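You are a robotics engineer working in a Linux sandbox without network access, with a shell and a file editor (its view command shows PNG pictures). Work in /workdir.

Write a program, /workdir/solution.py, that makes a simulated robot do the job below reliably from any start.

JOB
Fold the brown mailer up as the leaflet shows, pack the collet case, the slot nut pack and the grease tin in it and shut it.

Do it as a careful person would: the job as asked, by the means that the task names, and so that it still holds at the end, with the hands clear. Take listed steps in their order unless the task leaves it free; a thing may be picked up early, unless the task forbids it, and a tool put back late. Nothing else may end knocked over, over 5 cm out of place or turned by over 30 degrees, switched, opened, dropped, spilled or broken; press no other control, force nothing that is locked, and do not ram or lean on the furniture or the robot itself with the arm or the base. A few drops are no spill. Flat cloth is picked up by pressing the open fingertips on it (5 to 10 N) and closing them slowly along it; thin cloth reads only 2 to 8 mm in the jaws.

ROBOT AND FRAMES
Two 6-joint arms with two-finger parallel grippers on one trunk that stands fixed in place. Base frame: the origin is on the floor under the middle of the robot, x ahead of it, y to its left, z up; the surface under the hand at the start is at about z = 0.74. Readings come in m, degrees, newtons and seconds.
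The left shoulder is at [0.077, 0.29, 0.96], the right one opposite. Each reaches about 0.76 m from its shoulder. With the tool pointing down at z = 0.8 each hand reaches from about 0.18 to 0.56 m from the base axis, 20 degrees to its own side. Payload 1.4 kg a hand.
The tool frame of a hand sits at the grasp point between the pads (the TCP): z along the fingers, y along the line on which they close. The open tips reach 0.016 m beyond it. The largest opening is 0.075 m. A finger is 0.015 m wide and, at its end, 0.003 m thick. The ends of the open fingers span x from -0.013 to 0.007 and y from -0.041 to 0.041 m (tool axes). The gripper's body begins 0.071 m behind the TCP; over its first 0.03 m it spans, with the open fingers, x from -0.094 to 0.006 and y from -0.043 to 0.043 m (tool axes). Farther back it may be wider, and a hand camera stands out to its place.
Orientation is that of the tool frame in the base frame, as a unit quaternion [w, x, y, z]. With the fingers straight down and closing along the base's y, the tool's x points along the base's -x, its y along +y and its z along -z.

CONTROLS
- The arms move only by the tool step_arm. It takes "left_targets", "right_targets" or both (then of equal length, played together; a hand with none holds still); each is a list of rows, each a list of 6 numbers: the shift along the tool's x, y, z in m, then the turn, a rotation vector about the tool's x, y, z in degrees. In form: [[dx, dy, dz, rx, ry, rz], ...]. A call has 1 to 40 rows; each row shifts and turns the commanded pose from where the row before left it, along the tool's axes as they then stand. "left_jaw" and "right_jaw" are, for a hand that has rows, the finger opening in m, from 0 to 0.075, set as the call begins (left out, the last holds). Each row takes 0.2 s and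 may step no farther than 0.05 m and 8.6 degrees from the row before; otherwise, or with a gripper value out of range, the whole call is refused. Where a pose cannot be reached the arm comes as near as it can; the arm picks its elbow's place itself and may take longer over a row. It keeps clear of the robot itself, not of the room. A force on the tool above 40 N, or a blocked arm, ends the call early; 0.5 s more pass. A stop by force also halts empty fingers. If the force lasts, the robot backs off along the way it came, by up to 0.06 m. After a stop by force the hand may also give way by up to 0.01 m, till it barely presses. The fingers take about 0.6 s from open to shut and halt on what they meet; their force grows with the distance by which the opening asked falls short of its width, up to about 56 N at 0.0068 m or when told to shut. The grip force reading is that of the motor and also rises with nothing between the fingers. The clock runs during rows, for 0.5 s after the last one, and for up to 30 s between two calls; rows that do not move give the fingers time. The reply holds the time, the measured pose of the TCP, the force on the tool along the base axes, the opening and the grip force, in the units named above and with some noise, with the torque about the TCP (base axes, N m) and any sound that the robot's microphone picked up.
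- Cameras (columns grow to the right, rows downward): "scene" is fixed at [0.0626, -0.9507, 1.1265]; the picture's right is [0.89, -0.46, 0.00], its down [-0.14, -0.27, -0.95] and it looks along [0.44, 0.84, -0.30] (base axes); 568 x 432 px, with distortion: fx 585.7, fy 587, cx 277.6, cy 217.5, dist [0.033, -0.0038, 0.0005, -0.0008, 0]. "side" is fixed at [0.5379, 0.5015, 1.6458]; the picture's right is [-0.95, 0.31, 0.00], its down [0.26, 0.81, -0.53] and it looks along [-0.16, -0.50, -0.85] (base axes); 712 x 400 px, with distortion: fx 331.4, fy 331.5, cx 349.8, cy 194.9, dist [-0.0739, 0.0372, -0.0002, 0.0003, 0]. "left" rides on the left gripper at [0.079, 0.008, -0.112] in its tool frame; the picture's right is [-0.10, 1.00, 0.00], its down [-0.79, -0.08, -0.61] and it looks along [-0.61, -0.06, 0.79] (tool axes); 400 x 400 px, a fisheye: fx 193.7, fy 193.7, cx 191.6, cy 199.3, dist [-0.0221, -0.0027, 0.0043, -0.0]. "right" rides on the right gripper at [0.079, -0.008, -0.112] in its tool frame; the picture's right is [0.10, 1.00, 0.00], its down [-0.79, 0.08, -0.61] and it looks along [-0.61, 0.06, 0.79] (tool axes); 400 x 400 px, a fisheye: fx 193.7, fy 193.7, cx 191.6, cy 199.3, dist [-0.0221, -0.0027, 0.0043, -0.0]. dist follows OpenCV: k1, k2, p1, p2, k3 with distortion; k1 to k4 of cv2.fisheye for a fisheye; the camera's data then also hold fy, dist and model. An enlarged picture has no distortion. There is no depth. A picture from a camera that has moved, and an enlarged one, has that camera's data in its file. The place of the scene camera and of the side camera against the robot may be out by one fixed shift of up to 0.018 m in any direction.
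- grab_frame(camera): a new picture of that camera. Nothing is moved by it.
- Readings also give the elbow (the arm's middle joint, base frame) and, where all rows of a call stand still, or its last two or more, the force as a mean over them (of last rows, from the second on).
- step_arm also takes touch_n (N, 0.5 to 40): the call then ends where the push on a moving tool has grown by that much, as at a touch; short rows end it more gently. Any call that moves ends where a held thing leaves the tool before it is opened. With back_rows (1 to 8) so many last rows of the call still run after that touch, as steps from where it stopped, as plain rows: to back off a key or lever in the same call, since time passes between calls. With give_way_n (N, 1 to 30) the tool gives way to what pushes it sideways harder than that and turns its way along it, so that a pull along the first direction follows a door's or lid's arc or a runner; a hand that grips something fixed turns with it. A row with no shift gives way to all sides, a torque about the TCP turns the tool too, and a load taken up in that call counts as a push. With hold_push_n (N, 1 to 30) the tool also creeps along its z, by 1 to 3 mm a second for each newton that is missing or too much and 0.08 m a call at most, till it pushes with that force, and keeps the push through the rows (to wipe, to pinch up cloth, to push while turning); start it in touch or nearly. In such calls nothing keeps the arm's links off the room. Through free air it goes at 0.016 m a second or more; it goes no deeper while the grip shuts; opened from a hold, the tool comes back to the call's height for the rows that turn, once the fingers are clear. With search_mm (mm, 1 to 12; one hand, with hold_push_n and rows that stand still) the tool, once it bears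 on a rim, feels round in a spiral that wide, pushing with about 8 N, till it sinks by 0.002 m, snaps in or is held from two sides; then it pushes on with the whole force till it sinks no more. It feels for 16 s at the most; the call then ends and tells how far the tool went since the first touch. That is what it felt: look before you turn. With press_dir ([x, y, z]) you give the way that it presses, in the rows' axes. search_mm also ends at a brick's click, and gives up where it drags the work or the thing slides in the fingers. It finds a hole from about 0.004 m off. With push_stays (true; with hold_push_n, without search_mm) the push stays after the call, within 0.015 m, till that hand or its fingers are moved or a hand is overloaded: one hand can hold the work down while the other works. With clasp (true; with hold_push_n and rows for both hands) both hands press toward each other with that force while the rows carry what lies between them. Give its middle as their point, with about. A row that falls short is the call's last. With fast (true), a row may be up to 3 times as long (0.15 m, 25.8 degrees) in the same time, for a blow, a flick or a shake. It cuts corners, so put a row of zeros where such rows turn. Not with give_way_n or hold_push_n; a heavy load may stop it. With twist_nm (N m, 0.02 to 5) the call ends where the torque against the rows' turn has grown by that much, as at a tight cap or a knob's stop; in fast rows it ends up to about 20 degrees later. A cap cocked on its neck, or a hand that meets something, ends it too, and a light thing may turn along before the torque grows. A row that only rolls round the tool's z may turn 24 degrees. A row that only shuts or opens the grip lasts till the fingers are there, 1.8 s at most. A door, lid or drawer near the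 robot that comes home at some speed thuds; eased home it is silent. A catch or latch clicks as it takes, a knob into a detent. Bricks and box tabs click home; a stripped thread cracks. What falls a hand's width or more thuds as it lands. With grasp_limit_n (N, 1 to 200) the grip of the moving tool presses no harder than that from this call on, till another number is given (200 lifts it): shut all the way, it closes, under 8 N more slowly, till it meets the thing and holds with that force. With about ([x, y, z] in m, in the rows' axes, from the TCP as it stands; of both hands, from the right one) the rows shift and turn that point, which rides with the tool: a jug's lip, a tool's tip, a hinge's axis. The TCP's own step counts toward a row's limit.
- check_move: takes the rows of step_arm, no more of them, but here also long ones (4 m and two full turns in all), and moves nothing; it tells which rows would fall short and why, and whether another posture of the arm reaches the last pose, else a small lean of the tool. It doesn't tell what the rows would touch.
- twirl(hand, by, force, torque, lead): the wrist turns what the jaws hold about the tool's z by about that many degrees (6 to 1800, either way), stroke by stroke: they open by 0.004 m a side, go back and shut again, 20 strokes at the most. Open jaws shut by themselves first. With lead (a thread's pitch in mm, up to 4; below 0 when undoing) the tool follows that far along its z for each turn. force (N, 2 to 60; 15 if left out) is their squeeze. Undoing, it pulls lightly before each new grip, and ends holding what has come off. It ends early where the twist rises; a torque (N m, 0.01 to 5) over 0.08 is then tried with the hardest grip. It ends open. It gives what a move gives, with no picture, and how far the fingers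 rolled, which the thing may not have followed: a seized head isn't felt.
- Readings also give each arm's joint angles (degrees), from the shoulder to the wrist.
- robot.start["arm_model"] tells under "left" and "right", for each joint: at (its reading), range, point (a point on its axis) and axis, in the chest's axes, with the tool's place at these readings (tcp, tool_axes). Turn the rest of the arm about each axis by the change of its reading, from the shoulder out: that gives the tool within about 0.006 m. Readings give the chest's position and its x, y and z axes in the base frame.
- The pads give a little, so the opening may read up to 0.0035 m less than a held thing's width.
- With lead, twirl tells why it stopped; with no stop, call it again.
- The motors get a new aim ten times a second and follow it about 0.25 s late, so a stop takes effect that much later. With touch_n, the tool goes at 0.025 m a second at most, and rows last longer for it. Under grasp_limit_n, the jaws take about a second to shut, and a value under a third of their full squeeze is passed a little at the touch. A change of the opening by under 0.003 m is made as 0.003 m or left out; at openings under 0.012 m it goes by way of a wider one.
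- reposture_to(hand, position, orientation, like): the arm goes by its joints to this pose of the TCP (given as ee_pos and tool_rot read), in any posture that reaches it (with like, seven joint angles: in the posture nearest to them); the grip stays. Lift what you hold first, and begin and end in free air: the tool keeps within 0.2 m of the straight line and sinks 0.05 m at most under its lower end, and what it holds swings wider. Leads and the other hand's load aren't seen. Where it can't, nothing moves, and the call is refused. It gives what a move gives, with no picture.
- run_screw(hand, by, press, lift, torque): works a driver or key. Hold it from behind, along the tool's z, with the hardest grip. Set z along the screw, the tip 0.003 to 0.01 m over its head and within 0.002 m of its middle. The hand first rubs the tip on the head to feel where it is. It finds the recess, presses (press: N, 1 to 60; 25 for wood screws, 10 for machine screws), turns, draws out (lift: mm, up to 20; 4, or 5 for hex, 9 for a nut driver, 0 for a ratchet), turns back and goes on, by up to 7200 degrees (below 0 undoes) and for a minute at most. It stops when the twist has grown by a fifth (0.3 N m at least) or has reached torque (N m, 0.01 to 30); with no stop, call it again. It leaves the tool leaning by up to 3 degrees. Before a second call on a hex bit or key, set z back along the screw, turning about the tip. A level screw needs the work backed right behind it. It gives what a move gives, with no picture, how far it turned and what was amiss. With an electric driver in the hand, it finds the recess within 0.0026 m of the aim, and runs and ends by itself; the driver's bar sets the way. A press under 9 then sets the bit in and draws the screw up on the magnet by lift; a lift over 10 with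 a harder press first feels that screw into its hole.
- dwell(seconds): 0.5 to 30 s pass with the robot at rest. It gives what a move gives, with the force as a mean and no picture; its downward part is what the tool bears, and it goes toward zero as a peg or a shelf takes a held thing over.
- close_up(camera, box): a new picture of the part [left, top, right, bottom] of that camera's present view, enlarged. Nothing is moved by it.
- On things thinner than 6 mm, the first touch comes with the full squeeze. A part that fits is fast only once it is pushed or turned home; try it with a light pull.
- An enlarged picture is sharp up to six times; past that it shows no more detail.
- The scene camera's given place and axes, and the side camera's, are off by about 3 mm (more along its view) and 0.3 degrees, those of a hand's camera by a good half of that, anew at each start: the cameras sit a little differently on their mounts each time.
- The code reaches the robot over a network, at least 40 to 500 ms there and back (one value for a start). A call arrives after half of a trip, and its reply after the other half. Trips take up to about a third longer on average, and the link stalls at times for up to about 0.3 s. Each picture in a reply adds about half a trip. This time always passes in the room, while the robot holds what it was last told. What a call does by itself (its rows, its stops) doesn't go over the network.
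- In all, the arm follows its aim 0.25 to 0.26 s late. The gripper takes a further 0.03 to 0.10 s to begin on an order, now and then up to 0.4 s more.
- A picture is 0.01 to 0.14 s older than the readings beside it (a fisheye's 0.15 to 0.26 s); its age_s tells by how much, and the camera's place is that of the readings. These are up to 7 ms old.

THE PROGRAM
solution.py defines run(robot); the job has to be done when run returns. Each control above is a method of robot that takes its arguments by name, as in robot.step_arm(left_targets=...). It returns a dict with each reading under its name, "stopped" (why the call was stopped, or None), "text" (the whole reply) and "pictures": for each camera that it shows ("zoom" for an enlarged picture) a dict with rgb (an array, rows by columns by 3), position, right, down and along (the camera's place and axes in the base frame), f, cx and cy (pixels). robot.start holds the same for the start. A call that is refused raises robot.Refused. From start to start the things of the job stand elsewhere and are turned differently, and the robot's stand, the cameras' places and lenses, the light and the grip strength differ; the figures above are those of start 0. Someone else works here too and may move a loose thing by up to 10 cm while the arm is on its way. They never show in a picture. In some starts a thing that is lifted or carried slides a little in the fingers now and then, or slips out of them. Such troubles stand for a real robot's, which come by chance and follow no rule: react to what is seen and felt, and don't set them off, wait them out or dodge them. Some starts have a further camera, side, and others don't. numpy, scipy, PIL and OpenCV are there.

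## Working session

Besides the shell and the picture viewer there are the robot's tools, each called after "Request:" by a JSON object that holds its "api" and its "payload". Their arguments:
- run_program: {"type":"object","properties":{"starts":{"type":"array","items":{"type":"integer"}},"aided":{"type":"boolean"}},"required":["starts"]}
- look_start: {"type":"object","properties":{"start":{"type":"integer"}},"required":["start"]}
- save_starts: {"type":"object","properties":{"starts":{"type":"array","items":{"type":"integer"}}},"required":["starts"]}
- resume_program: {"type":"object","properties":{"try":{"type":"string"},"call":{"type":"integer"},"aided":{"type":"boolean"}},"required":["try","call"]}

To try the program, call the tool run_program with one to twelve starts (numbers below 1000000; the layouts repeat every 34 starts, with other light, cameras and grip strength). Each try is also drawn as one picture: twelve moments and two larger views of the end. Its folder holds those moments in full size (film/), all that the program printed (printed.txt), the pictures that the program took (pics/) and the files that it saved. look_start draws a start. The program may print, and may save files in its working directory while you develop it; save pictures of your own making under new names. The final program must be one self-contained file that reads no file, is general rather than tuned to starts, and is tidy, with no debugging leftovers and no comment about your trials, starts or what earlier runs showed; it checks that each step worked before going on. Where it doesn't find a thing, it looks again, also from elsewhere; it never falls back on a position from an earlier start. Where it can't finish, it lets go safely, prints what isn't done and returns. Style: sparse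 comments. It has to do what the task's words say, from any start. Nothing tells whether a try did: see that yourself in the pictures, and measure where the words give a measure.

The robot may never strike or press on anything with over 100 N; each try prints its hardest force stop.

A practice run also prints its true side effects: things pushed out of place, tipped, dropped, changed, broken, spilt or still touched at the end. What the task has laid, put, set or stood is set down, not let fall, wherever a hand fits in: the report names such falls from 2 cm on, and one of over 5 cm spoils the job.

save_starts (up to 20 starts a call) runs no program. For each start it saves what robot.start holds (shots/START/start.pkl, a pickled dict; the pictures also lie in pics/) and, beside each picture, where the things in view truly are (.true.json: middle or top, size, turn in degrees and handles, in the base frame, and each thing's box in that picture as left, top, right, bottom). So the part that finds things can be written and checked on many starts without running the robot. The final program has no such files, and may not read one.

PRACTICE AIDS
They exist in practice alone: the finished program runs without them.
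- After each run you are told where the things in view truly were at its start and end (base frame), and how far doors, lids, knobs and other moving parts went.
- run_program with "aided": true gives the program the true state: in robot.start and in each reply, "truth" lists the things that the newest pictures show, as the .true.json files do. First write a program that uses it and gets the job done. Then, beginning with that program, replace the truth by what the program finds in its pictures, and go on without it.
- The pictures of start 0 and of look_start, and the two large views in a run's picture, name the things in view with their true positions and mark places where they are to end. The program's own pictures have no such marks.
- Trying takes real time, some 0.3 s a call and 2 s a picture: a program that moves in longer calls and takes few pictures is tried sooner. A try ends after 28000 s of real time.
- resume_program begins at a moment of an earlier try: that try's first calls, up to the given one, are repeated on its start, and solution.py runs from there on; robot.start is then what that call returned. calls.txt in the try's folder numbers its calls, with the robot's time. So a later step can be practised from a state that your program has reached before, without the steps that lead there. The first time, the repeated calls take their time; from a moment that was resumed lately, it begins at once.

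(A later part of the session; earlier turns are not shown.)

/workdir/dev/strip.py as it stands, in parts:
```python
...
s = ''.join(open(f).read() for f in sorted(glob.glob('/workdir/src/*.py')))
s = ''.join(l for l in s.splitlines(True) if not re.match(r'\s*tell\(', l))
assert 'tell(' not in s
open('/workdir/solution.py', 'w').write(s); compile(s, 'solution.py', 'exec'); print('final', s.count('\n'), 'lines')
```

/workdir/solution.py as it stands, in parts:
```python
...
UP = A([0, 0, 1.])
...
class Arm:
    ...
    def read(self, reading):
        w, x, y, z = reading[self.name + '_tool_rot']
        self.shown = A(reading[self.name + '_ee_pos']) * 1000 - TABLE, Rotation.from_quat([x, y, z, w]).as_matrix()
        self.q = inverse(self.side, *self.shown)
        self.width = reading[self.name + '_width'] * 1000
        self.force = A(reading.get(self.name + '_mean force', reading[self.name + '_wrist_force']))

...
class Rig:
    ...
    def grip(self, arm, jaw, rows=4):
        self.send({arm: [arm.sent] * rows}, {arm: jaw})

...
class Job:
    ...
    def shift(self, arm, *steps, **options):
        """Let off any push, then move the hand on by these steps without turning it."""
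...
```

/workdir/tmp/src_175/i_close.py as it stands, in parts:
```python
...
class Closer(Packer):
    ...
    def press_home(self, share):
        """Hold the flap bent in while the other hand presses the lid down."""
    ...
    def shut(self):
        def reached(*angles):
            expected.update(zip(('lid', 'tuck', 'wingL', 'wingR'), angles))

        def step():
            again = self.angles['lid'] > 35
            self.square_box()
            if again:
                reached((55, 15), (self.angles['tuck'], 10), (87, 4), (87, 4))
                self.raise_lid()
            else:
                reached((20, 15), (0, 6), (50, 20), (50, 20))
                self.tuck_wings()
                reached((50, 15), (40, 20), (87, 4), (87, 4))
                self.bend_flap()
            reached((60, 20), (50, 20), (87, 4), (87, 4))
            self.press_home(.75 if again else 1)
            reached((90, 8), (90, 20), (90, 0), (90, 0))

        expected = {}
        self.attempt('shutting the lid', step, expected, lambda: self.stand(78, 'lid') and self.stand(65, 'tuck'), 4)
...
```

```bash
cd /workdir && grep -l "stopped:.*40 N" runs/1[5-7]*/log.txt 2>/dev/null | wc -l; ls -d runs/1[5-7]*/log.txt | wc -l; grep -B3 -A2 "stopped:.*40 N" runs/1[5-7]*/log.txt | cut -c1-190 | head -90
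```

```text
25
125
runs/151_start239/log.txt-[72] shut at [-107  -79   14] F [ 1 -1  0] w2.2 | 384,34 y-90.8 t0 feL=37
runs/151_start239/log.txt-[73] over at [-112  -42   11] F [ 2  5 -2] w2.3 | 387,33 y-91.4 t0 front=140 feL=-5 feR=-10 beR=1
runs/151_start239/log.txt-[75] back at [-113  -52   17] F [ 0 -3  3] w2.2 | 386,33 y-91.3 t1 front=86 feL=-1 feR=-1 outerR=1
runs/151_start239/log.txt:  [76] stopped: stopped in row 1 (right hand): the force on the tool passed its limit at 40 N (the readings are from after the
runs/151_start239/log.txt-raising the front wall: stopped in row 1 (right hand): the force on the tool passed its limit at 40 N (the readings are from after the stop); the commanded pose is 
runs/151_start239/log.txt-[87] seen [379.2  35.5 -91.1] err [-6.8  2.5  0.4] 
--
runs/151_start239/log.txt-[447] grease tin shown 74 | 388,-9 y-116.8 t0 
runs/151_start239/log.txt-[450] grease [238.5 264.5] err [-7.5  3.5] 0
runs/151_start239/log.txt-[461] down at [ 3  1 21] F [ -1   2 -12] w42.7 | 388,-9 y-117.0 t0 
runs/151_start239/log.txt:  [462] stopped: stopped in row 2 (left hand): the force on the tool passed its limit at 40 N (the readings are from after the 
runs/151_start239/log.txt-packing the grease tin: stopped in row 2 (left hand): the force on the tool passed its limit at 40 N (the readings are from after the stop); the commanded pose is n
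runs/151_start239/log.txt-[471] seen [ 381.1   -7.1 -116.6] err [-6.9  1.9  0.2] tuck=0/-3 topR=86/81
--
runs/151_start246/log.txt-[130] shut at [-108  -81   14] F [ 2 -1  0] w2.2 | 371,73 y-88.8 t0 feL=37
runs/151_start246/log.txt-[131] over at [-116  -38   13] F [ 4  3 -5] w2.2 | 374,74 y-89.3 t0 front=139 feL=-4 feR=-9 beR=1
runs/151_start246/log.txt-[133] back at [-115  -52   17] F [ 1 -1  4] w2.2 | 374,74 y-89.2 t0 front=85 feL=-1 feR=-1
runs/151_start246/log.txt:  [134] stopped: stopped in row 1 (right hand): the force on the tool passed its limit at 40 N (the readings are from after the
runs/151_start246/log.txt-raising the front wall: stopped in row 1 (right hand): the force on the tool passed its limit at 40 N (the readings are from after the stop); the commanded pose is 
runs/151_start246/log.txt-[145] seen [378.7  70.8 -89.7] err [ 4.7 -3.2 -0.4] 
--
runs/151_start266/log.txt-[153] shut at [-107  -80   14] F [ 1 -1  0] w2.0 | 389,33 y-90.2 t0 feL=36
runs/151_start266/log.txt-[154] over at [-114  -38   11] F [ 2  4 -3] w2.2 | 395,34 y-91.7 t0 front=139 feL=-6 feR=-10 beR=1
runs/151_start266/log.txt-[156] back at [-115  -49   18] F [ 2 -2  2] w2.0 | 395,34 y-91.8 t1 front=86 feL=-3 feR=-1
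runs/151_start266/log.txt:  [157] stopped: stopped in row 1 (right hand): the force on the tool passed its limit at 40 N (the readings are from after the
runs/151_start266/log.txt-raising the front wall: stopped in row 1 (right hand): the force on the tool passed its limit at 40 N (the readings are from after the stop); the commanded pose is 
runs/151_start266/log.txt-[168] seen [390.3  32.7 -91.9] err [-3.7 -0.3 -0.3] 
--
runs/151_start269/log.txt-[155] prised 27 r40/44 at [-117  167   18] F [ 7 -2  0] w75.0 | 396,37 y-92.2 t0 wingL=23
runs/151_start269/log.txt-[156] prised 38 r40/44 at [-113  166   25] F [ 6 -1 -1] w75.0 | 396,37 y-92.2 t0 wingL=34
runs/151_start269/log.txt-[157] let go | 396,37 y-92.3 t0 wingL=13
runs/151_start269/log.txt:  [164] stopped: stopped in row 4 (left hand): the force on the tool passed its limit at 40 N (the readings are from after the 
runs/151_start269/log.txt-raising the back wall: stopped in row 4 (left hand): the force on the tool passed its limit at 40 N (the readings are from after the stop); the commanded pose is no
runs/151_start269/log.txt-[177] seen [386.6  39.1 -91.6] err [-9.4  2.1  0.5] 
--
runs/154_start246/log.txt-[223] shut at [-108  -82   14] F [ 1 -1  0] w2.2 | 372,76 y-88.8 t0 feL=37
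runs/154_start246/log.txt-[225] over at [-115  -38   13] F [ 3  4 -5] w2.2 | 375,76 y-89.0 t0 front=139 feL=-5 feR=-9 beR=1
runs/154_start246/log.txt-[228] back at [-115  -52   18] F [ 1 -2  2] w2.2 | 375,76 y-89.0 t0 front=85 feL=-1 feR=-1
runs/154_start246/log.txt:  [230] stopped: stopped in row 1 (right hand): the force on the tool passed its limit at 40 N (the readings are from after the
runs/154_start246/log.txt-raising the front wall: stopped in row 1 (right hand): the force on the tool passed its limit at 40 N (the readings are from after the stop); the commanded pose is 
runs/154_start246/log.txt-[248] seen [379.1  73.7 -89.6] err [ 4.1 -2.3 -0.5] 
--
runs/154_start266/log.txt-[259] shut at [-108  -81   15] F [ 2 -1  0] w2.0 | 386,36 y-89.0 t0 feL=36
runs/154_start266/log.txt-[261] over at [-114  -37   11] F [ 2  3 -4] w2.2 | 391,36 y-90.7 t0 front=140 feL=-6 feR=-10 beR=1
runs/154_start266/log.txt-[264] back at [-115  -49   18] F [ 2 -2  4] w2.0 | 391,36 y-90.7 t1 front=86 feL=-3 feR=-1
runs/154_start266/log.txt:  [266] stopped: stopped in row 1 (right hand): the force on the tool passed its limit at 40 N (the readings are from after the
runs/154_start266/log.txt-raising the front wall: stopped in row 1 (right hand): the force on the tool passed its limit at 40 N (the readings are from after the stop); the commanded pose is 
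runs/154_start266/log.txt-[284] seen [385.5  36.5 -90.9] err [-4.5  0.5 -0.3] 
--
runs/154_start294/log.txt-[169] shut at [-107  -80   14] F [ 2 -1  0] w2.1 | 383,71 y-90.1 t0 feL=37
runs/154_start294/log.txt-[171] over at [-115  -41   10] F [ 2  4 -4] w2.3 | 385,72 y-90.8 t0 front=139 feL=-5 outerL=0 feR=-9 beR=1
runs/154_start294/log.txt-[174] back at [-115  -52   16] F [ 0 -1  5] w2.1 | 385,72 y-90.8 t0 front=85 feL=-1 feR=-1
runs/154_start294/log.txt:  [176] stopped: stopped in row 1 (right hand): the force on the tool passed its limit at 40 N (the readings are from after the
runs/154_start294/log.txt-raising the front wall: stopped in row 1 (right hand): the force on the tool passed its limit at 40 N (the readings are from after the stop); the commanded pose is 
runs/154_start294/log.txt-[194] seen [380.8  77.8 -90.6] err [-4.2  5.8  0.4] 
--
runs/156_start282/log.txt-[257] shut at [-107  -78   15] F [ 2 -1  0] w2.3 | 391,33 y-91.2 t0 feL=37
runs/156_start282/log.txt-[259] over at [-114  -38   11] F [ 1  4 -3] w2.3 | 396,33 y-92.2 t0 front=139 feL=-5 feR=-9 beR=1
runs/156_start282/log.txt-[262] back at [-115  -48   17] F [ 2 -1  3] w2.3 | 397,33 y-92.2 t1 front=85 feL=-2 feR=-1
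runs/156_start282/log.txt:  [264] stopped: stopped in row 1 (right hand): the force on the tool passed its limit at 40 N (the readings are from after the
runs/156_start282/log.txt-raising the front wall: stopped in row 1 (right hand): the force on the tool passed its limit at 40 N (the readings are from after the stop); the commanded pose is 
runs/156_start282/log.txt-[282] seen [393.8  35.2 -91.1] err [-2.2  3.2  1.1] 
--
runs/156_start283/log.txt-[290] shut at [-109  -79   16] F [3 0 0] w2.0 | 390,40 y-89.8 t0 feL=37
runs/156_start283/log.txt-[292] over at [-115  -39   11] F [ 1  5 -2] w2.1 | 395,39 y-90.5 t0 front=140 feL=-5 feR=-10 beR=1
runs/156_start283/log.txt-[295] back at [-116  -50   17] F [ 2 -1  3] w2.0 | 395,39 y-90.6 t1 front=86 feL=-2 feR=-1
runs/156_start283/log.txt:  [297] stopped: stopped in row 1 (right hand): the force on the tool passed its limit at 40 N (the readings are from after the
runs/156_start283/log.txt-raising the front wall: stopped in row 1 (right hand): the force on the tool passed its limit at 40 N (the readings are from after the stop); the commanded pose is 
runs/156_start283/log.txt-[315] seen [400.6  35.4 -90.9] err [ 6.6 -3.6 -0.4] 
--
runs/156_start287/log.txt-[598] wring -8 at [-87   0  21] F [  0  -2 -13] w17.0 | 398,29 y-86.9 t0 feL=89 beL=89 outerL=89 topL=86 innerL=79 topR=89 innerR=91
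runs/156_start287/log.txt-[600] wring -3 at [-86   0  21] F [  3   4 -18] w16.6 | 398,29 y-86.9 t0 
runs/156_start287/log.txt-[602] wring 2 at [-85   0  21] F [  5   4 -17] w17.0 | 398,29 y-86.9 t0 outerL=90 topL=81 innerL=84
runs/156_start287/log.txt:  [604] stopped: stopped in row 3 (left hand): the force on the tool passed its limit at 40 N (the readings are from after the 
runs/156_start287/log.txt-[604] wring 7 at [-84   7  25] F [ 1  1 -2] w8.9 | 404,25 y-86.0 t1 topL=71 innerL=109
runs/156_start287/log.txt-[608] wring 11 at [-85   3  20] F [  7   2 -16] w10.4 | 403,25 y-85.4 t0 topL=77 innerL=104 topR=92 innerR=88
--
runs/156_start290/log.txt-[172] shut at [-107  -82   14] F [1 0 0] w2.0 | 388,77 y-89.2 t0 feL=37
runs/156_start290/log.txt-[174] over at [-113  -38   13] F [ 3  3 -4] w2.2 | 391,76 y-90.2 t0 front=139 feL=-5 feR=-9 beR=1
runs/156_start290/log.txt-[177] back at [-113  -52   18] F [-1 -3  3] w2.0 | 391,76 y-90.2 t0 front=85 feL=-1 feR=-1
runs/156_start290/log.txt:  [179] stopped: stopped in row 1 (right hand): the force on the tool passed its limit at 40 N (the readings are from after the
runs/156_start290/log.txt-raising the front wall: stopped in row 1 (right hand): the force on the tool passed its limit at 40 N (the readings are from after the stop); the commanded pose is 
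runs/156_start290/log.txt-[197] seen [381.5  73.2 -90.7] err [-9.5 -2.8 -0.6] 
--
runs/156_start310/log.txt-[309] shut at [-106  -79   14] F [2 0 0] w2.1 | 386,30 y-91.2 t0 feL=37
runs/156_start310/log.txt-[311] over at [-113  -44   11] F [ 1  6 -3] w2.3 | 387,30 y-90.8 t0 front=139 feL=-4 feR=-9 beR=1
runs/156_start310/log.txt-[314] back at [-113  -55   16] F [-1 -2  4] w2.1 | 387,30 y-91.0 t0 front=86 feL=0 feR=-1
runs/156_start310/log.txt:  [316] stopped: stopped in row 1 (right hand): the force on the tool passed its limit at 40 N (the readings are from after the
runs/156_start310/log.txt-raising the front wall: stopped in row 1 (right hand): the force on the tool passed its limit at 40 N (the readings are from after the stop); the commanded pose is 
runs/156_start310/log.txt-[334] seen [374.3  34.5 -90.3] err [-10.7   4.5   0.7] 
```

```bash
cd /workdir && sed -n 135,200p src/g_fold.py; grep -h -B1 "stopped:.*40 N" runs/1[5-7]*/log.txt | grep -v "stopped:\|^--" | awk '{print $2}' | sort | uniq -c | sort -rn; grep -h "hold -30 15" runs/17*/log.txt | cut -c1-70 | head -8
```

```text
        tell(self, 'over', L)
        self.still_pinched(L)
        rig.wait(16)
        rig.move(L, self.ear_fork(110, 0, 58, 0, 2), self.ear_fork(86, 0, 58, 0, 2), speed=50)
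        tell(self, 'back', L)
        rig.grip(L, 8)
        rig.grip(L, 30)
        self.shift(L, (-35, 0, 55))
        self.shift(R, UP * 45, rest=0)
        tell(self, 'out')

    def raise_back(self):
        """Take the lid by its left wing and roll it up, and the back wall with it."""
        rig, (L, R), back = self.rig, self.arms, max(self.angles['back'], 0)
        start, stages = partway(BACK_ROLL, back * (back > 6))
        if back < 10:
            self.hold(R, -45, 162, lean(232, 36, -80), 12)
            if self.angles['wingL'] < 20:
                self.prise(L, (-125.8, 168), 44, 0, 22, 40)
            self.pinch(self.wing_fork(*BACK_ROLL[0]), 0)
            self.shift(R, UP * 80, rest=0)
        self.hold(R, -50, 0, lean(188, 45, 195), 14, 70)
        if back >= 10:
            self.pinch(self.wing_fork(back, self.angles['lid'], *start[2:4]), back)
        rig.move(L, *(self.wing_fork(*stage) for stage in stages), speed=50)
        tell(self, 'up', L)
        self.still_pinched(L)
        self.shift(R, (0, 0, 30), (-170, -20, 30), rest=0)
        rig.move(L, *(self.wing_fork(*stage) for stage in BACK_OVER), speed=50)
        tell(self, 'over', L)
        self.still_pinched(L)
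        rig.wait(14)
        rig.move(L, *(self.wing_fork(*stage) for stage in BACK_UPRIGHT), speed=50)
        rig.grip(L, 30)
        self.shift(L, (-60, -10, 25))
        tell(self, 'out')

    def fold_ear(self, arm, wall):
        """Push an ear round to its stop with the fingertips, so that it comes to rest near square."""
        s, name = (1 if wall == 'back' else -1), wall + ' earL'

        def pose(a, push=0., beyond=0, lift=0):
            late = np.clip((a - 30) / 50, 0, 1)
            turn, shift = panel_frames({wall: 82 + 8 * late, name: a})[name]
            if s > 0:
                R = lean(230 - 10 * late, 50 + 5 * late, 302 + 8 * late)
                at, radius = TIP + (1 - late) * A([7, 0, -16]), 49 - 13 * late
            else:
                R, at, radius = lean(185, 45, 190), TIP, 36
            place = turn @ (-90 - radius - beyond, s * (75 - (4 - 2 * s) * late), -2 - 3 * late) + shift + UP * lift
            return self.at(arm, place, R, at, turn @ (push * A([.8 * (1 - late), -.4 * late, 0]) * (s > 0) + push * UP))

        gap = -3 if s > 0 else -20
        self.travel({arm: pose(gap, 0, 30, 60)}, {arm: 0})
        self.rig.move(arm, pose(gap, 0, 30), pose(gap, 0, 8), speed=60)
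        self.rig.move(arm, pose(0, .5), pose(30, 1), *(pose(a, 1.5) for a in (60, 90, 115, 142)), speed=45)
        tell(self, 'ear', arm)
        self.rig.wait(8)
        self.rig.move(arm, pose(130), pose(100), pose(70), pose(60, 0, 40, 20), pose(60, 0, 50, 70), speed=60)
        tell(self, 'out')

    def hook(self, arm, u, v):
        """A fingertip behind the lid's wing."""
        R = lean(195, 66, 195)
        return self.at(arm, (u, v, 114), R, fingertip(R, A([0, 1, 0]), 75) * [0, 1, 1])

     19 back
      2 let
      1 wring
      1 seen
      1 near
      1 down
      1 (80,
[163] hold -30 15 14 at [-31   7  -2] F [  0  -1 -15] w0.0 | 391,36 y-
[97] hold -30 15 14 at [-34  14  -1] F [  1   0 -16] w0.0 | 392,30 y-9
[248] hold -30 15 14 at [-34  12  -2] F [  2   0 -17] w0.0 | 392,32 y-
[236] hold -30 15 14 at [-33  12  -2] F [  0  -1 -16] w0.0 | 389,31 y-
[189] hold -30 15 14 at [-34  14  -2] F [  0   0 -16] w0.0 | 390,36 y-
[225] hold -30 15 14 at [-33  14  -2] F [  0   0 -16] w0.0 | 390,36 y-
[147] hold -30 15 14 at [-33   8  -2] F [  1   1 -15] w0.0 | 393,33 y-
[173] hold -30 15 14 at [-32  12   0] F [  0   1 -14] w0.0 | 388,25 y-
```

```bash
cd /workdir && python3 - <<'EOF'
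p='src/g_fold.py'; s=open(p).read()
old="""        rig.grip(L, 8)
        rig.grip(L, 30)
        self.shift(L, (-35, 0, 55))
        self.shift(R, UP * 45, rest=0)
"""
new="""        self.shift(R, UP * 45, rest=0)
        rig.grip(L, 8)
        rig.grip(L, 30)
        self.shift(L, (-35, 0, 55))
"""
assert s.count(old)==1; open(p,'w').write(s.replace(old,new))
p='src/i_close.py'; s=open(p).read()
old="""            reached((60, 20), (50, 20), (87, 4), (87, 4))
            self.press_home(.75 if again else 1)
            reached((90, 8), (90, 20), (90, 0), (90, 0))
"""
new="""            reached((90, 8), (90, 20), (90, 0), (90, 0))
            self.press_home(.75 if again else 1)
"""
assert s.count(old)==1; open(p,'w').write(s.replace(old,new))
EOF
echo "def run(robot): play(robot, 'safb')" > dev/x9.py; dev/b.sh dev/x9.py
```

```text
ok
```

Request:
{"api": "run_program", "payload": {"starts": [246,266,631,632,645,282], "aided": true}}

```text
start 246: the program ran to its end; ended at 438 s after 297 calls; force stops 0; side effects: none; picture: runs/179_start246/film.png
truly, at the start (base frame, m): brown mailer middle [0.318, 0.165, 0.741], turned 171.0 degrees; collet case middle [0.482, 0.022, 0.75], turned -100.0 degrees; brown mailer inside top [0.318, 0.161, 0.743], turned 171.0 degrees; slot nut pack middle [0.362, -0.258, 0.751], turned 118.0 degrees; grease tin middle [0.405, 0.39, 0.749], turned -63.0 degrees; brown mailer lid middle [0.294, 0.007, 0.741], turned to -0.0 degrees (shut 90.0, open 0.0); brown mailer front wall middle [0.33, 0.244, 0.741], turned to 0.0 degrees (shut 90.0, open 0.0); brown mailer tuck flap middle [0.282, -0.067, 0.741], turned to -0.0 degrees (shut 90.0, open 0.0); brown mailer left front ear middle [0.442,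 0.226, 0.741], turned to -0.0 degrees (shut 90.0, open 0.0); brown mailer right lid wing middle [0.194, 0.022, 0.741], turned to 0.0 degrees (shut 90.0, open 0.0); brown mailer back wall middle [0.306, 0.085, 0.741], turned to -0.0 degrees (shut 90.0, open 0.0); brown mailer left lid wing middle [0.394, -0.009, 0.741], turned to 0.0 degrees (shut 90.0, open 0.0); brown mailer left outer wall middle [0.437, 0.147, 0.741], turned to -0.0 degrees (shut 90.0, open 0.0); brown mailer right back ear middle [0.194, 0.104, 0.741], turned to 0.0 degrees (shut 90.0, open 0.0); brown mailer right front ear middle [0.218, 0.261, 0.741], turned to -0.0 degrees (shut 90.0, open 0.0); brown mailer left wall top middle [0.466, 0.142, 0.741], turned to 0.0 degrees (shut 90.0, open 0.0)
truly, at the end (base frame, m): brown mailer middle [0.375, 0.069, 0.741], turned -88.0 degrees; collet case middle [0.256, -0.348, 0.75], turned -111.0 degrees; brown mailer inside top [0.379, 0.069, 0.743], turned -88.0 degrees; slot nut pack middle [0.362, -0.258, 0.751], turned 118.0 degrees; grease tin middle [0.474, 0.451, 0.749], turned -64.0 degrees; brown mailer right lid wing middle [0.45, -0.03, 0.847], turned to 1.3 degrees (shut 90.0, open 0.0); brown mailer left lid wing middle [0.443, 0.172, 0.847], turned to 0.9 degrees (shut 90.0, open 0.0); brown mailer right back ear middle [0.438, -0.042, 0.766], turned to -1.0 degrees (shut 90.0, open 0.0); brown mailer right inner wall middle [0.381, -0.11, 0.743], turned to 0.3 degrees (shut 90.0, open 0.0); brown mailer left back ear middle [0.43, 0.184, 0.766], turned to -1.2 degrees (shut 90.0, open 0.0); brown mailer right wall top middle [0.38, -0.081, 0.742], turned to 1.1 degrees (shut 90.0, open 0.0); brown mailer tuck flap middle [0.458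, 0.072, 0.92], turned to 0.2 degrees (shut 90.0, open 0.0); brown mailer left inner wall middle [0.368, 0.248, 0.742], turned to 0.0 degrees (shut 90.0, open 0.0); brown mailer right front ear middle [0.32, -0.047, 0.766], turned to -1.1 degrees (shut 90.0, open 0.0); brown mailer right outer wall middle [0.379, -0.051, 0.742], turned to 0.8 degrees (shut 90.0, open 0.0); brown mailer left wall top middle [0.369, 0.219, 0.742], turned to 0.0 degrees (shut 90.0, open 0.0)
truly, parts that move: brown mailer lid turns from 90 (shut) to 0 (open) degrees: -0 at the start, -0.7 to 6.4 on the way, 1.4 at the end; brown mailer front wall turns from 90 (shut) to 0 (open) degrees: 0 at the start, 0 to 139.3 on the way, 81.3 at the end; brown mailer tuck flap turns from 90 (shut) to 0 (open) degrees: -0 at the start, -0 to 0.2 on the way, 0.2 at the end; brown mailer left front ear turns from 90 (shut) to 0 (open) degrees: -0 at the start, -5 to 39 on the way, 2.9 at the end; brown mailer right lid wing turns from 90 (shut) to 0 (open) degrees: 0 at the start, 0 to 1.4 on the way, 1.3 at the end; brown mailer back wall turns from 90 (shut) to 0 (open) degrees: -0 at the start, -0 to 81.3 on the way, 81.3 at the end; brown mailer left lid wing turns from 90 (shut) to 0 (open) degrees: 0 at the start, -6.6 to 36.7 on the way, 0.9 at the end; brown mailer left outer wall turns from 90 (shut) to 0 (open) degrees: -0 at the start, -0 to 0.1 on the way, 0 at the end
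[293] out | 375,69 y-87.8 t0 back=80 lid=1 wingL=1
[297] seen [379.3  67.3 -88.4] err [ 4.3 -1.7 -0.3] 
== saved b at call 297 t=436

start 266: the program ran to its end; ended at 413 s after 349 calls; force stops 0; side effects: none; picture: runs/179_start266/film.png
truly, at the start (base frame, m): brown mailer middle [0.368, 0.208, 0.741], turned 56.0 degrees; collet case middle [0.41, -0.129, 0.75], turned 136.0 degrees; brown mailer inside top [0.365, 0.211, 0.743], turned 56.0 degrees; slot nut pack middle [0.299, -0.048, 0.751], turned 150.0 degrees; grease tin middle [0.238, 0.478, 0.749], turned 173.0 degrees; brown mailer right lid wing middle [0.293, 0.383, 0.741], turned to 0.0 degrees (shut 90.0, open 0.0); brown mailer right back ear middle [0.367, 0.347, 0.741], turned to 0.0 degrees (shut 90.0, open 0.0); brown mailer lid middle [0.236, 0.299, 0.741], turned to -0.0 degrees (shut 90.0, open 0.0); brown mailer back wall middle [0.301, 0.254, 0.741], turned to -0.0 degrees (shut 90.0, open 0.0); brown mailer tuck flap middle [0.174, 0.341, 0.741], turned to -0.0 degrees (shut 90.0, open 0.0); brown mailer right outer wall middle [0.436, 0.307, 0.741], turned to -0.0 degrees (shut 90.0, open 0.0); brown mailer right wall top middle [0.453, 0.332, 0.741], turned to 0.0 degrees (shut 90.0, open 0.0); brown mailer right inner wall middle [0.469, 0.356, 0.741], turned to 0.0 degrees (shut 90.0, open 0.0); leaflet middle [0.566, -0.358, 0.873], turned -89.0 degrees; brown mailer left lid wing middle [0.178, 0.216, 0.741], turned to 0.0 degrees (shut 90.0, open 0.0); brown mailer right front ear middle [0.497, 0.257, 0.741], turned to -0.0 degrees (shut 90.0, open 0.0)
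truly, at the end (base frame, m): brown mailer middle [0.391, 0.027, 0.741], turned -89.0 degrees; collet case middle [0.324, -0.406, 0.75], turned -144.0 degrees; brown mailer inside top [0.395, 0.028, 0.743], turned -89.0 degrees; slot nut pack middle [0.263, -0.292, 0.751], turned -109.0 degrees; grease tin middle [0.238, 0.478, 0.749], turned 173.0 degrees; brown mailer right lid wing middle [0.464, -0.072, 0.847], turned to 1.3 degrees (shut 90.0, open 0.0); brown mailer left lid wing middle [0.46, 0.13, 0.847], turned to -0.6 degrees (shut 90.0, open 0.0); brown mailer right back ear middle [0.452, -0.085, 0.766], turned to -0.3 degrees (shut 90.0, open 0.0); brown mailer left back ear middle [0.447, 0.142, 0.766], turned to -1.2 degrees (shut 90.0, open 0.0); brown mailer right inner wall middle [0.395, -0.152, 0.744], turned to 0.6 degrees (shut 90.0, open 0.0); brown mailer tuck flap middle [0.473, 0.029, 0.92], turned to 0.3 degrees (shut 90.0, open 0.0); brown mailer left inner wall middle [0.387, 0.207, 0.742], turned to -0.0 degrees (shut 90.0, open 0.0); brown mailer right wall top middle [0.394, -0.122, 0.742], turned to 1.3 degrees (shut 90.0, open 0.0); brown mailer left wall top middle [0.387, 0.177, 0.742], turned to 0.1 degrees (shut 90.0, open 0.0); brown mailer right outer wall middle [0.394, -0.093, 0.742], turned to 0.7 degrees (shut 90.0, open 0.0); brown mailer lid middle [0.462, 0.029, 0.846], turned to 1.3 degrees (shut 90.0, open 0.0)
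truly, parts that move: brown mailer right lid wing turns from 90 (shut) to 0 (open) degrees: 0 at the start, -0.2 to 1.4 on the way, 1.3 at the end; brown mailer right back ear turns from 90 (shut) to 0 (open) degrees: 0 at the start, -0.9 to 1.4 on the way, -0.3 at the end; brown mailer lid turns from 90 (shut) to 0 (open) degrees: -0 at the start, -1.1 to 5.6 on the way, 1.3 at the end; brown mailer back wall turns from 90 (shut) to 0 (open) degrees: -0 at the start, -0.1 to 83.3 on the way, 83.3 at the end; brown mailer tuck flap turns from 90 (shut) to 0 (open) degrees: -0 at the start, -0 to 0.3 on the way, 0.3 at the end; brown mailer right outer wall turns from 90 (shut) to 0 (open) degrees: -0 at the start, -0 to 2.5 on the way, 0.7 at the end; brown mailer right wall top turns from 90 (shut) to 0 (open) degrees: 0 at the start, -0.1 to 1.5 on the way, 1.3 at the end; brown mailer right inner wall turns from 90 (shut) to 0 (open) degrees: 0 at the start, -0.1 to 0.6 on the way, 0.6 at the end
[345] out | 391,27 y-88.8 t0 back=80 lid=1 wingL=-1 topR=1
[349] seen [387.2  29.1 -89.3] err [-3.8  2.1 -0.4] wingL=-1/2
== saved b at call 349 t=412

start 631: the program ran to its end; ended at 268 s after 198 calls; force stops 0; side effects: none; picture: runs/179_start631/film.png
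truly, at the start (base frame, m): brown mailer middle [0.385, -0.059, 0.741], turned -74.0 degrees; collet case middle [0.352, -0.327, 0.75], turned -138.0 degrees; brown mailer inside top [0.389, -0.058, 0.743], turned -74.0 degrees; slot nut pack middle [0.366, -0.431, 0.751], turned -112.0 degrees; grease tin middle [0.261, 0.166, 0.749], turned 12.0 degrees; brown mailer left front ear middle [0.278, 0.029, 0.741], turned to -0.0 degrees (shut 90.0, open 0.0); brown mailer left outer wall middle [0.353, 0.057, 0.741], turned to -0.0 degrees (shut 90.0, open 0.0); brown mailer left wall top middle [0.345, 0.085, 0.741], turned to 0.0 degrees (shut 90.0, open 0.0); brown mailer left inner wall middle [0.337, 0.114, 0.741], turned to 0.0 degrees (shut 90.0, open 0.0); brown mailer front wall middle [0.308, -0.081, 0.741], turned to 0.0 degrees (shut 90.0, open 0.0); brown mailer right front ear middle [0.34, -0.189, 0.741], turned to -0.0 degrees (shut 90.0, open 0.0); brown mailer right inner wall middle [0.434, -0.231, 0.741], turned to 0.0 degrees (shut 90.0, open 0.0); brown mailer right wall top middle [0.426, -0.203, 0.741], turned to 0.0 degrees (shut 90.0, open 0.0); brown mailer left back ear middle [0.431, 0.072, 0.741], turned to 0.0 degrees (shut 90.0, open 0.0); brown mailer right outer wall middle [0.418, -0.174, 0.741], turned to -0.0 degrees (shut 90.0, open 0.0); brown mailer back wall middle [0.463, -0.037, 0.741], turned to -0.0 degrees (shut 90.0, open 0.0)
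truly, at the end (base frame, m): brown mailer middle [0.389, 0.026, 0.741], turned -88.0 degrees; collet case middle [0.352, -0.327, 0.75], turned -138.0 degrees; brown mailer inside top [0.393, 0.026, 0.743], turned -88.0 degrees; slot nut pack middle [0.366, -0.431, 0.751], turned -112.0 degrees; grease tin middle [0.261, 0.166, 0.749], turned 12.0 degrees; brown mailer right lid wing middle [0.463, -0.073, 0.847], turned to 1.3 degrees (shut 90.0, open 0.0); brown mailer left lid wing middle [0.457, 0.13, 0.847], turned to -0.4 degrees (shut 90.0, open 0.0); brown mailer right back ear middle [0.451, -0.085, 0.766], turned to -0.8 degrees (shut 90.0, open 0.0); brown mailer left back ear middle [0.444, 0.142, 0.766], turned to -1.1 degrees (shut 90.0, open 0.0); brown mailer tuck flap middle [0.471, 0.029, 0.92], turned to 0.2 degrees (shut 90.0, open 0.0); brown mailer left inner wall middle [0.383, 0.205, 0.742], turned to -0.1 degrees (shut 90.0, open 0.0); brown mailer right inner wall middle [0.395, -0.153, 0.743], turned to 0.4 degrees (shut 90.0, open 0.0); brown mailer left wall top middle [0.384, 0.176, 0.742], turned to 0.1 degrees (shut 90.0, open 0.0); brown mailer right wall top middle [0.394, -0.124, 0.742], turned to 1.1 degrees (shut 90.0, open 0.0); brown mailer lid middle [0.46, 0.029, 0.846], turned to 1.3 degrees (shut 90.0, open 0.0); brown mailer right outer wall middle [0.393, -0.094, 0.742], turned to 0.7 degrees (shut 90.0, open 0.0)
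truly, parts that move: brown mailer left front ear turns from 90 (shut) to 0 (open) degrees: -0 at the start, -6 to 40.1 on the way, 1.4 at the end; brown mailer left outer wall turns from 90 (shut) to 0 (open) degrees: -0 at the start, -0 to 0.9 on the way, 0.2 at the end; brown mailer left wall top turns from 90 (shut) to 0 (open) degrees: 0 at the start, -0.3 to 0.1 on the way, 0.1 at the end; brown mailer left inner wall turns from 90 (shut) to 0 (open) degrees: 0 at the start, -0.2 to 0 on the way, -0.1 at the end; brown mailer front wall turns from 90 (shut) to 0 (open) degrees: 0 at the start, -0.2 to 139.6 on the way, 82.4 at the end; brown mailer right front ear turns from 90 (shut) to 0 (open) degrees: -0 at the start, -10.1 to -0 on the way, -1.1 at the end; brown mailer right inner wall turns from 90 (shut) to 0 (open) degrees: 0 at the start, -0.3 to 0.4 on the way, 0.4 at the end; brown mailer right wall top turns from 90 (shut) to 0 (open) degrees: 0 at the start, -0.4 to 1.1 on the way, 1.1 at the end
[194] out | 389,26 y-88.1 t0 back=80 lid=1 wingL=-0
[198] seen [385.7  26.3 -88.1] err [-3.3  0.3 -0. ] 
== saved b at call 198 t=268

start 632: the program ran to its end; ended at 396 s after 243 calls; force stops 0; side effects: none; picture: runs/179_start632/film.png
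truly, at the start (base frame, m): brown mailer middle [0.394, -0.172, 0.741], turned -45.0 degrees; collet case middle [0.29, -0.43, 0.75], turned 151.0 degrees; brown mailer inside top [0.397, -0.169, 0.743], turned -45.0 degrees; slot nut pack middle [0.32, -0.34, 0.751], turned 151.0 degrees; grease tin middle [0.322, 0.186, 0.749], turned 108.0 degrees; brown mailer left inner wall middle [0.268, -0.045, 0.741], turned to 0.0 degrees (shut 90.0, open 0.0); brown mailer left wall top middle [0.288, -0.066, 0.741], turned to 0.0 degrees (shut 90.0, open 0.0); brown mailer left outer wall middle [0.309, -0.087, 0.741], turned to -0.0 degrees (shut 90.0, open 0.0); brown mailer left back ear middle [0.37, -0.036, 0.741], turned to 0.0 degrees (shut 90.0, open 0.0); brown mailer left front ear middle [0.258, -0.147, 0.741], turned to -0.0 degrees (shut 90.0, open 0.0); brown mailer front wall middle [0.337, -0.229, 0.741], turned to 0.0 degrees (shut 90.0, open 0.0); brown mailer right front ear middle [0.418, -0.308, 0.741], turned to -0.0 degrees (shut 90.0, open 0.0); brown mailer left lid wing middle [0.436, 0.013, 0.741], turned to 0.0 degrees (shut 90.0, open 0.0); brown mailer back wall middle [0.451, -0.115, 0.741], turned to -0.0 degrees (shut 90.0, open 0.0); brown mailer right outer wall middle [0.478, -0.257, 0.741], turned to -0.0 degrees (shut 90.0, open 0.0); brown mailer right wall top middle [0.499, -0.278, 0.741], turned to 0.0 degrees (shut 90.0, open 0.0)
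truly, at the end (base frame, m): brown mailer middle [0.393, 0.029, 0.741], turned -87.0 degrees; collet case middle [0.29, -0.43, 0.75], turned 151.0 degrees; brown mailer inside top [0.397, 0.029, 0.743], turned -87.0 degrees; slot nut pack middle [0.32, -0.34, 0.751], turned 151.0 degrees; grease tin middle [0.264, 0.31, 0.749], turned 79.0 degrees; brown mailer right lid wing middle [0.469, -0.069, 0.847], turned to 1.3 degrees (shut 90.0, open 0.0); brown mailer left lid wing middle [0.459, 0.134, 0.846], turned to -2.0 degrees (shut 90.0, open 0.0); brown mailer right back ear middle [0.457, -0.081, 0.766], turned to -0.7 degrees (shut 90.0, open 0.0); brown mailer left inner wall middle [0.383, 0.208, 0.742], turned to -0.1 degrees (shut 90.0, open 0.0); brown mailer left back ear middle [0.445, 0.145, 0.766], turned to -1.2 degrees (shut 90.0, open 0.0); brown mailer tuck flap middle [0.475, 0.033, 0.92], turned to 0.3 degrees (shut 90.0, open 0.0); brown mailer right inner wall middle [0.402, -0.15, 0.743], turned to 0.4 degrees (shut 90.0, open 0.0); brown mailer left wall top middle [0.385, 0.178, 0.742], turned to 0.1 degrees (shut 90.0, open 0.0); brown mailer right wall top middle [0.401, -0.121, 0.742], turned to 1.3 degrees (shut 90.0, open 0.0); brown mailer left front ear middle [0.33, 0.139, 0.766], turned to 1.9 degrees (shut 90.0, open 0.0); brown mailer left outer wall middle [0.386, 0.149, 0.742], turned to 0.1 degrees (shut 90.0, open 0.0)
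truly, parts that move: brown mailer left inner wall turns from 90 (shut) to 0 (open) degrees: 0 at the start, -0.3 to 0 on the way, -0.1 at the end; brown mailer left wall top turns from 90 (shut) to 0 (open) degrees: 0 at the start, -0.3 to 0.1 on the way, 0.1 at the end; brown mailer left outer wall turns from 90 (shut) to 0 (open) degrees: -0 at the start, -0 to 1 on the way, 0.1 at the end; brown mailer left back ear turns from 90 (shut) to 0 (open) degrees: 0 at the start, -4.1 to 0 on the way, -1.2 at the end; brown mailer left front ear turns from 90 (shut) to 0 (open) degrees: -0 at the start, -5.9 to 41.4 on the way, 1.9 at the end; brown mailer front wall turns from 90 (shut) to 0 (open) degrees: 0 at the start, 0 to 139.7 on the way, 81 at the end; brown mailer right front ear turns from 90 (shut) to 0 (open) degrees: -0 at the start, -10.4 to -0 on the way, -1.1 at the end; brown mailer left lid wing turns from 90 (shut) to 0 (open) degrees: 0 at the start, -7.4 to 38.2 on the way, -2 at the end
[239] out | 393,29 y-87.0 t0 back=80 lid=1 wingL=-2 topR=1
[243] seen [385.7  26.8 -87.5] err [-7.3 -2.2 -0.6] 
== saved b at call 243 t=394

start 645: the program ran to its end; ended at 316 s after 271 calls; force stops 0; side effects: none; picture: runs/179_start645/film.png
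truly, at the start (base frame, m): brown mailer middle [0.423, 0.1, 0.741], turned -17.0 degrees; collet case middle [0.279, -0.213, 0.75], turned -39.0 degrees; brown mailer inside top [0.424, 0.103, 0.743], turned -17.0 degrees; slot nut pack middle [0.311, -0.092, 0.751], turned -16.0 degrees; grease tin middle [0.442, 0.42, 0.749], turned -53.0 degrees; brown mailer left front ear middle [0.291, 0.058, 0.741], turned to -0.0 degrees (shut 90.0, open 0.0); brown mailer front wall middle [0.399, 0.023, 0.741], turned to 0.0 degrees (shut 90.0, open 0.0); brown mailer left outer wall middle [0.308, 0.135, 0.741], turned to -0.0 degrees (shut 90.0, open 0.0); brown mailer left wall top middle [0.28, 0.144, 0.741], turned to 0.0 degrees (shut 90.0, open 0.0); brown mailer left inner wall middle [0.252, 0.153, 0.741], turned to 0.0 degrees (shut 90.0, open 0.0); brown mailer left back ear middle [0.338, 0.209, 0.741], turned to 0.0 degrees (shut 90.0, open 0.0); brown mailer left lid wing middle [0.374, 0.283, 0.741], turned to 0.0 degrees (shut 90.0, open 0.0); brown mailer right front ear middle [0.508, -0.01, 0.741], turned to -0.0 degrees (shut 90.0, open 0.0); brown mailer back wall middle [0.447, 0.177, 0.741], turned to -0.0 degrees (shut 90.0, open 0.0); brown mailer lid middle [0.47, 0.252, 0.741], turned to -0.0 degrees (shut 90.0, open 0.0); brown mailer right outer wall middle [0.537, 0.064, 0.741], turned to -0.0 degrees (shut 90.0, open 0.0)
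truly, at the end (base frame, m): brown mailer middle [0.385, 0.016, 0.741], turned -90.0 degrees; collet case middle [0.251, -0.257, 0.75], turned 69.0 degrees; brown mailer inside top [0.389, 0.016, 0.743], turned -90.0 degrees; slot nut pack middle [0.329, -0.338, 0.751], turned -2.0 degrees; grease tin middle [0.442, 0.42, 0.749], turned -53.0 degrees; brown mailer right lid wing middle [0.455, -0.085, 0.847], turned to 1.2 degrees (shut 90.0, open 0.0); brown mailer left lid wing middle [0.455, 0.117, 0.847], turned to 0.1 degrees (shut 90.0, open 0.0); brown mailer right back ear middle [0.443, -0.098, 0.766], turned to -1.2 degrees (shut 90.0, open 0.0); brown mailer tuck flap middle [0.465, 0.016, 0.92], turned to 0.2 degrees (shut 90.0, open 0.0); brown mailer left back ear middle [0.443, 0.129, 0.766], turned to -1.2 degrees (shut 90.0, open 0.0); brown mailer right inner wall middle [0.385, -0.163, 0.743], turned to 0.1 degrees (shut 90.0, open 0.0); brown mailer right wall top middle [0.385, -0.134, 0.742], turned to 0.5 degrees (shut 90.0, open 0.0); brown mailer left inner wall middle [0.384, 0.195, 0.742], turned to 0.1 degrees (shut 90.0, open 0.0); brown mailer lid middle [0.455, 0.016, 0.846], turned to 1.4 degrees (shut 90.0, open 0.0); brown mailer left wall top middle [0.384, 0.166, 0.742], turned to 0.1 degrees (shut 90.0, open 0.0); brown mailer right outer wall middle [0.385, -0.104, 0.742], turned to 0.8 degrees (shut 90.0, open 0.0)
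truly, parts that move: brown mailer left front ear turns from 90 (shut) to 0 (open) degrees: -0 at the start, -5.5 to 38.1 on the way, 1.6 at the end; brown mailer front wall turns from 90 (shut) to 0 (open) degrees: 0 at the start, -0.1 to 139.4 on the way, 83 at the end; brown mailer left outer wall turns from 90 (shut) to 0 (open) degrees: -0 at the start, -0 to -0 on the way, 0 at the end; brown mailer left wall top turns from 90 (shut) to 0 (open) degrees: 0 at the start, 0 to 0.1 on the way, 0.1 at the end; brown mailer left inner wall turns from 90 (shut) to 0 (open) degrees: 0 at the start, 0 to 0.1 on the way, 0.1 at the end; brown mailer left back ear turns from 90 (shut) to 0 (open) degrees: 0 at the start, -4.7 to 0.4 on the way, -1.2 at the end; brown mailer left lid wing turns from 90 (shut) to 0 (open) degrees: 0 at the start, -6 to 35.4 on the way, 0.1 at the end; brown mailer right front ear turns from 90 (shut) to 0 (open) degrees: -0 at the start, -9.8 to 0.9 on the way, -1 at the end
[267] out | 385,16 y-89.8 t0 back=80 lid=2 wingL=0
[271] seen [388.   25.3 -88.8] err [3.  9.3 1.2] 
== saved b at call 271 t=315

start 282: the program ran to its end; ended at 440 s after 307 calls; force stops 0; side effects: none; picture: runs/179_start282/film.png
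truly, at the start (base frame, m): brown mailer middle [0.462, 0.123, 0.741], turned 64.0 degrees; collet case middle [0.329, -0.218, 0.75], turned -178.0 degrees; brown mailer inside top [0.458, 0.125, 0.743], turned 64.0 degrees; slot nut pack middle [0.427, -0.278, 0.751], turned 33.0 degrees; grease tin middle [0.36, 0.404, 0.749], turned 18.0 degrees; brown mailer lid middle [0.318, 0.192, 0.741], turned to -0.0 degrees (shut 90.0, open 0.0); brown mailer back wall middle [0.389, 0.158, 0.741], turned to -0.0 degrees (shut 90.0, open 0.0); brown mailer left inner wall middle [0.384, -0.038, 0.741], turned to 0.0 degrees (shut 90.0, open 0.0); brown mailer right lid wing middle [0.361, 0.284, 0.741], turned to 0.0 degrees (shut 90.0, open 0.0); brown mailer tuck flap middle [0.25, 0.225, 0.741], turned to -0.0 degrees (shut 90.0, open 0.0); brown mailer left wall top middle [0.396, -0.012, 0.741], turned to 0.0 degrees (shut 90.0, open 0.0); brown mailer left lid wing middle [0.273, 0.102, 0.741], turned to 0.0 degrees (shut 90.0, open 0.0); brown mailer right back ear middle [0.44, 0.259, 0.741], turned to 0.0 degrees (shut 90.0, open 0.0); brown mailer left back ear middle [0.341, 0.055, 0.741], turned to 0.0 degrees (shut 90.0, open 0.0); brown mailer left outer wall middle [0.409, 0.015, 0.741], turned to -0.0 degrees (shut 90.0, open 0.0); brown mailer right outer wall middle [0.514, 0.231, 0.741], turned to -0.0 degrees (shut 90.0, open 0.0)
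truly, at the end (base frame, m): brown mailer middle [0.385, 0.028, 0.741], turned -87.0 degrees; collet case middle [0.258, -0.25, 0.75], turned -112.0 degrees; brown mailer inside top [0.389, 0.029, 0.743], turned -87.0 degrees; slot nut pack middle [0.335, -0.355, 0.751], turned -2.0 degrees; grease tin middle [0.36, 0.404, 0.749], turned 18.0 degrees; brown mailer right lid wing middle [0.461, -0.069, 0.847], turned to 1.3 degrees (shut 90.0, open 0.0); brown mailer left lid wing middle [0.45, 0.133, 0.847], turned to 0.3 degrees (shut 90.0, open 0.0); brown mailer right back ear middle [0.449, -0.082, 0.766], turned to -1.0 degrees (shut 90.0, open 0.0); brown mailer tuck flap middle [0.467, 0.033, 0.92], turned to 0.2 degrees (shut 90.0, open 0.0); brown mailer left back ear middle [0.437, 0.145, 0.766], turned to -1.2 degrees (shut 90.0, open 0.0); brown mailer right inner wall middle [0.394, -0.151, 0.743], turned to 0.2 degrees (shut 90.0, open 0.0); brown mailer right wall top middle [0.393, -0.121, 0.742], turned to 0.8 degrees (shut 90.0, open 0.0); brown mailer left inner wall middle [0.375, 0.207, 0.742], turned to 0.1 degrees (shut 90.0, open 0.0); brown mailer right outer wall middle [0.391, -0.091, 0.742], turned to 0.8 degrees (shut 90.0, open 0.0); brown mailer lid middle [0.455, 0.032, 0.846], turned to 1.3 degrees (shut 90.0, open 0.0); brown mailer left wall top middle [0.377, 0.178, 0.742], turned to 0.1 degrees (shut 90.0, open 0.0)
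truly, parts that move: brown mailer lid turns from 90 (shut) to 0 (open) degrees: -0 at the start, -0.5 to 5.7 on the way, 1.3 at the end; brown mailer back wall turns from 90 (shut) to 0 (open) degrees: -0 at the start, -0 to 82 on the way, 82 at the end; brown mailer left inner wall turns from 90 (shut) to 0 (open) degrees: 0 at the start, 0 to 0.1 on the way, 0.1 at the end; brown mailer right lid wing turns from 90 (shut) to 0 (open) degrees: 0 at the start, -0.1 to 1.4 on the way, 1.3 at the end; brown mailer tuck flap turns from 90 (shut) to 0 (open) degrees: -0 at the start, -0 to 0.3 on the way, 0.2 at the end; brown mailer left wall top turns from 90 (shut) to 0 (open) degrees: 0 at the start, 0 to 0.2 on the way, 0.1 at the end; brown mailer left lid wing turns from 90 (shut) to 0 (open) degrees: 0 at the start, -6.6 to 34.8 on the way, 0.3 at the end; brown mailer right back ear turns from 90 (shut) to 0 (open) degrees: 0 at the start, -1 to 1.4 on the way, -1 at the end
[303] out | 385,28 y-87.0 t0 back=80 lid=1 wingL=0
[307] seen [381.7  32.  -86.1] err [-3.3  4.   1.1] 
== saved b at call 307 t=439
```

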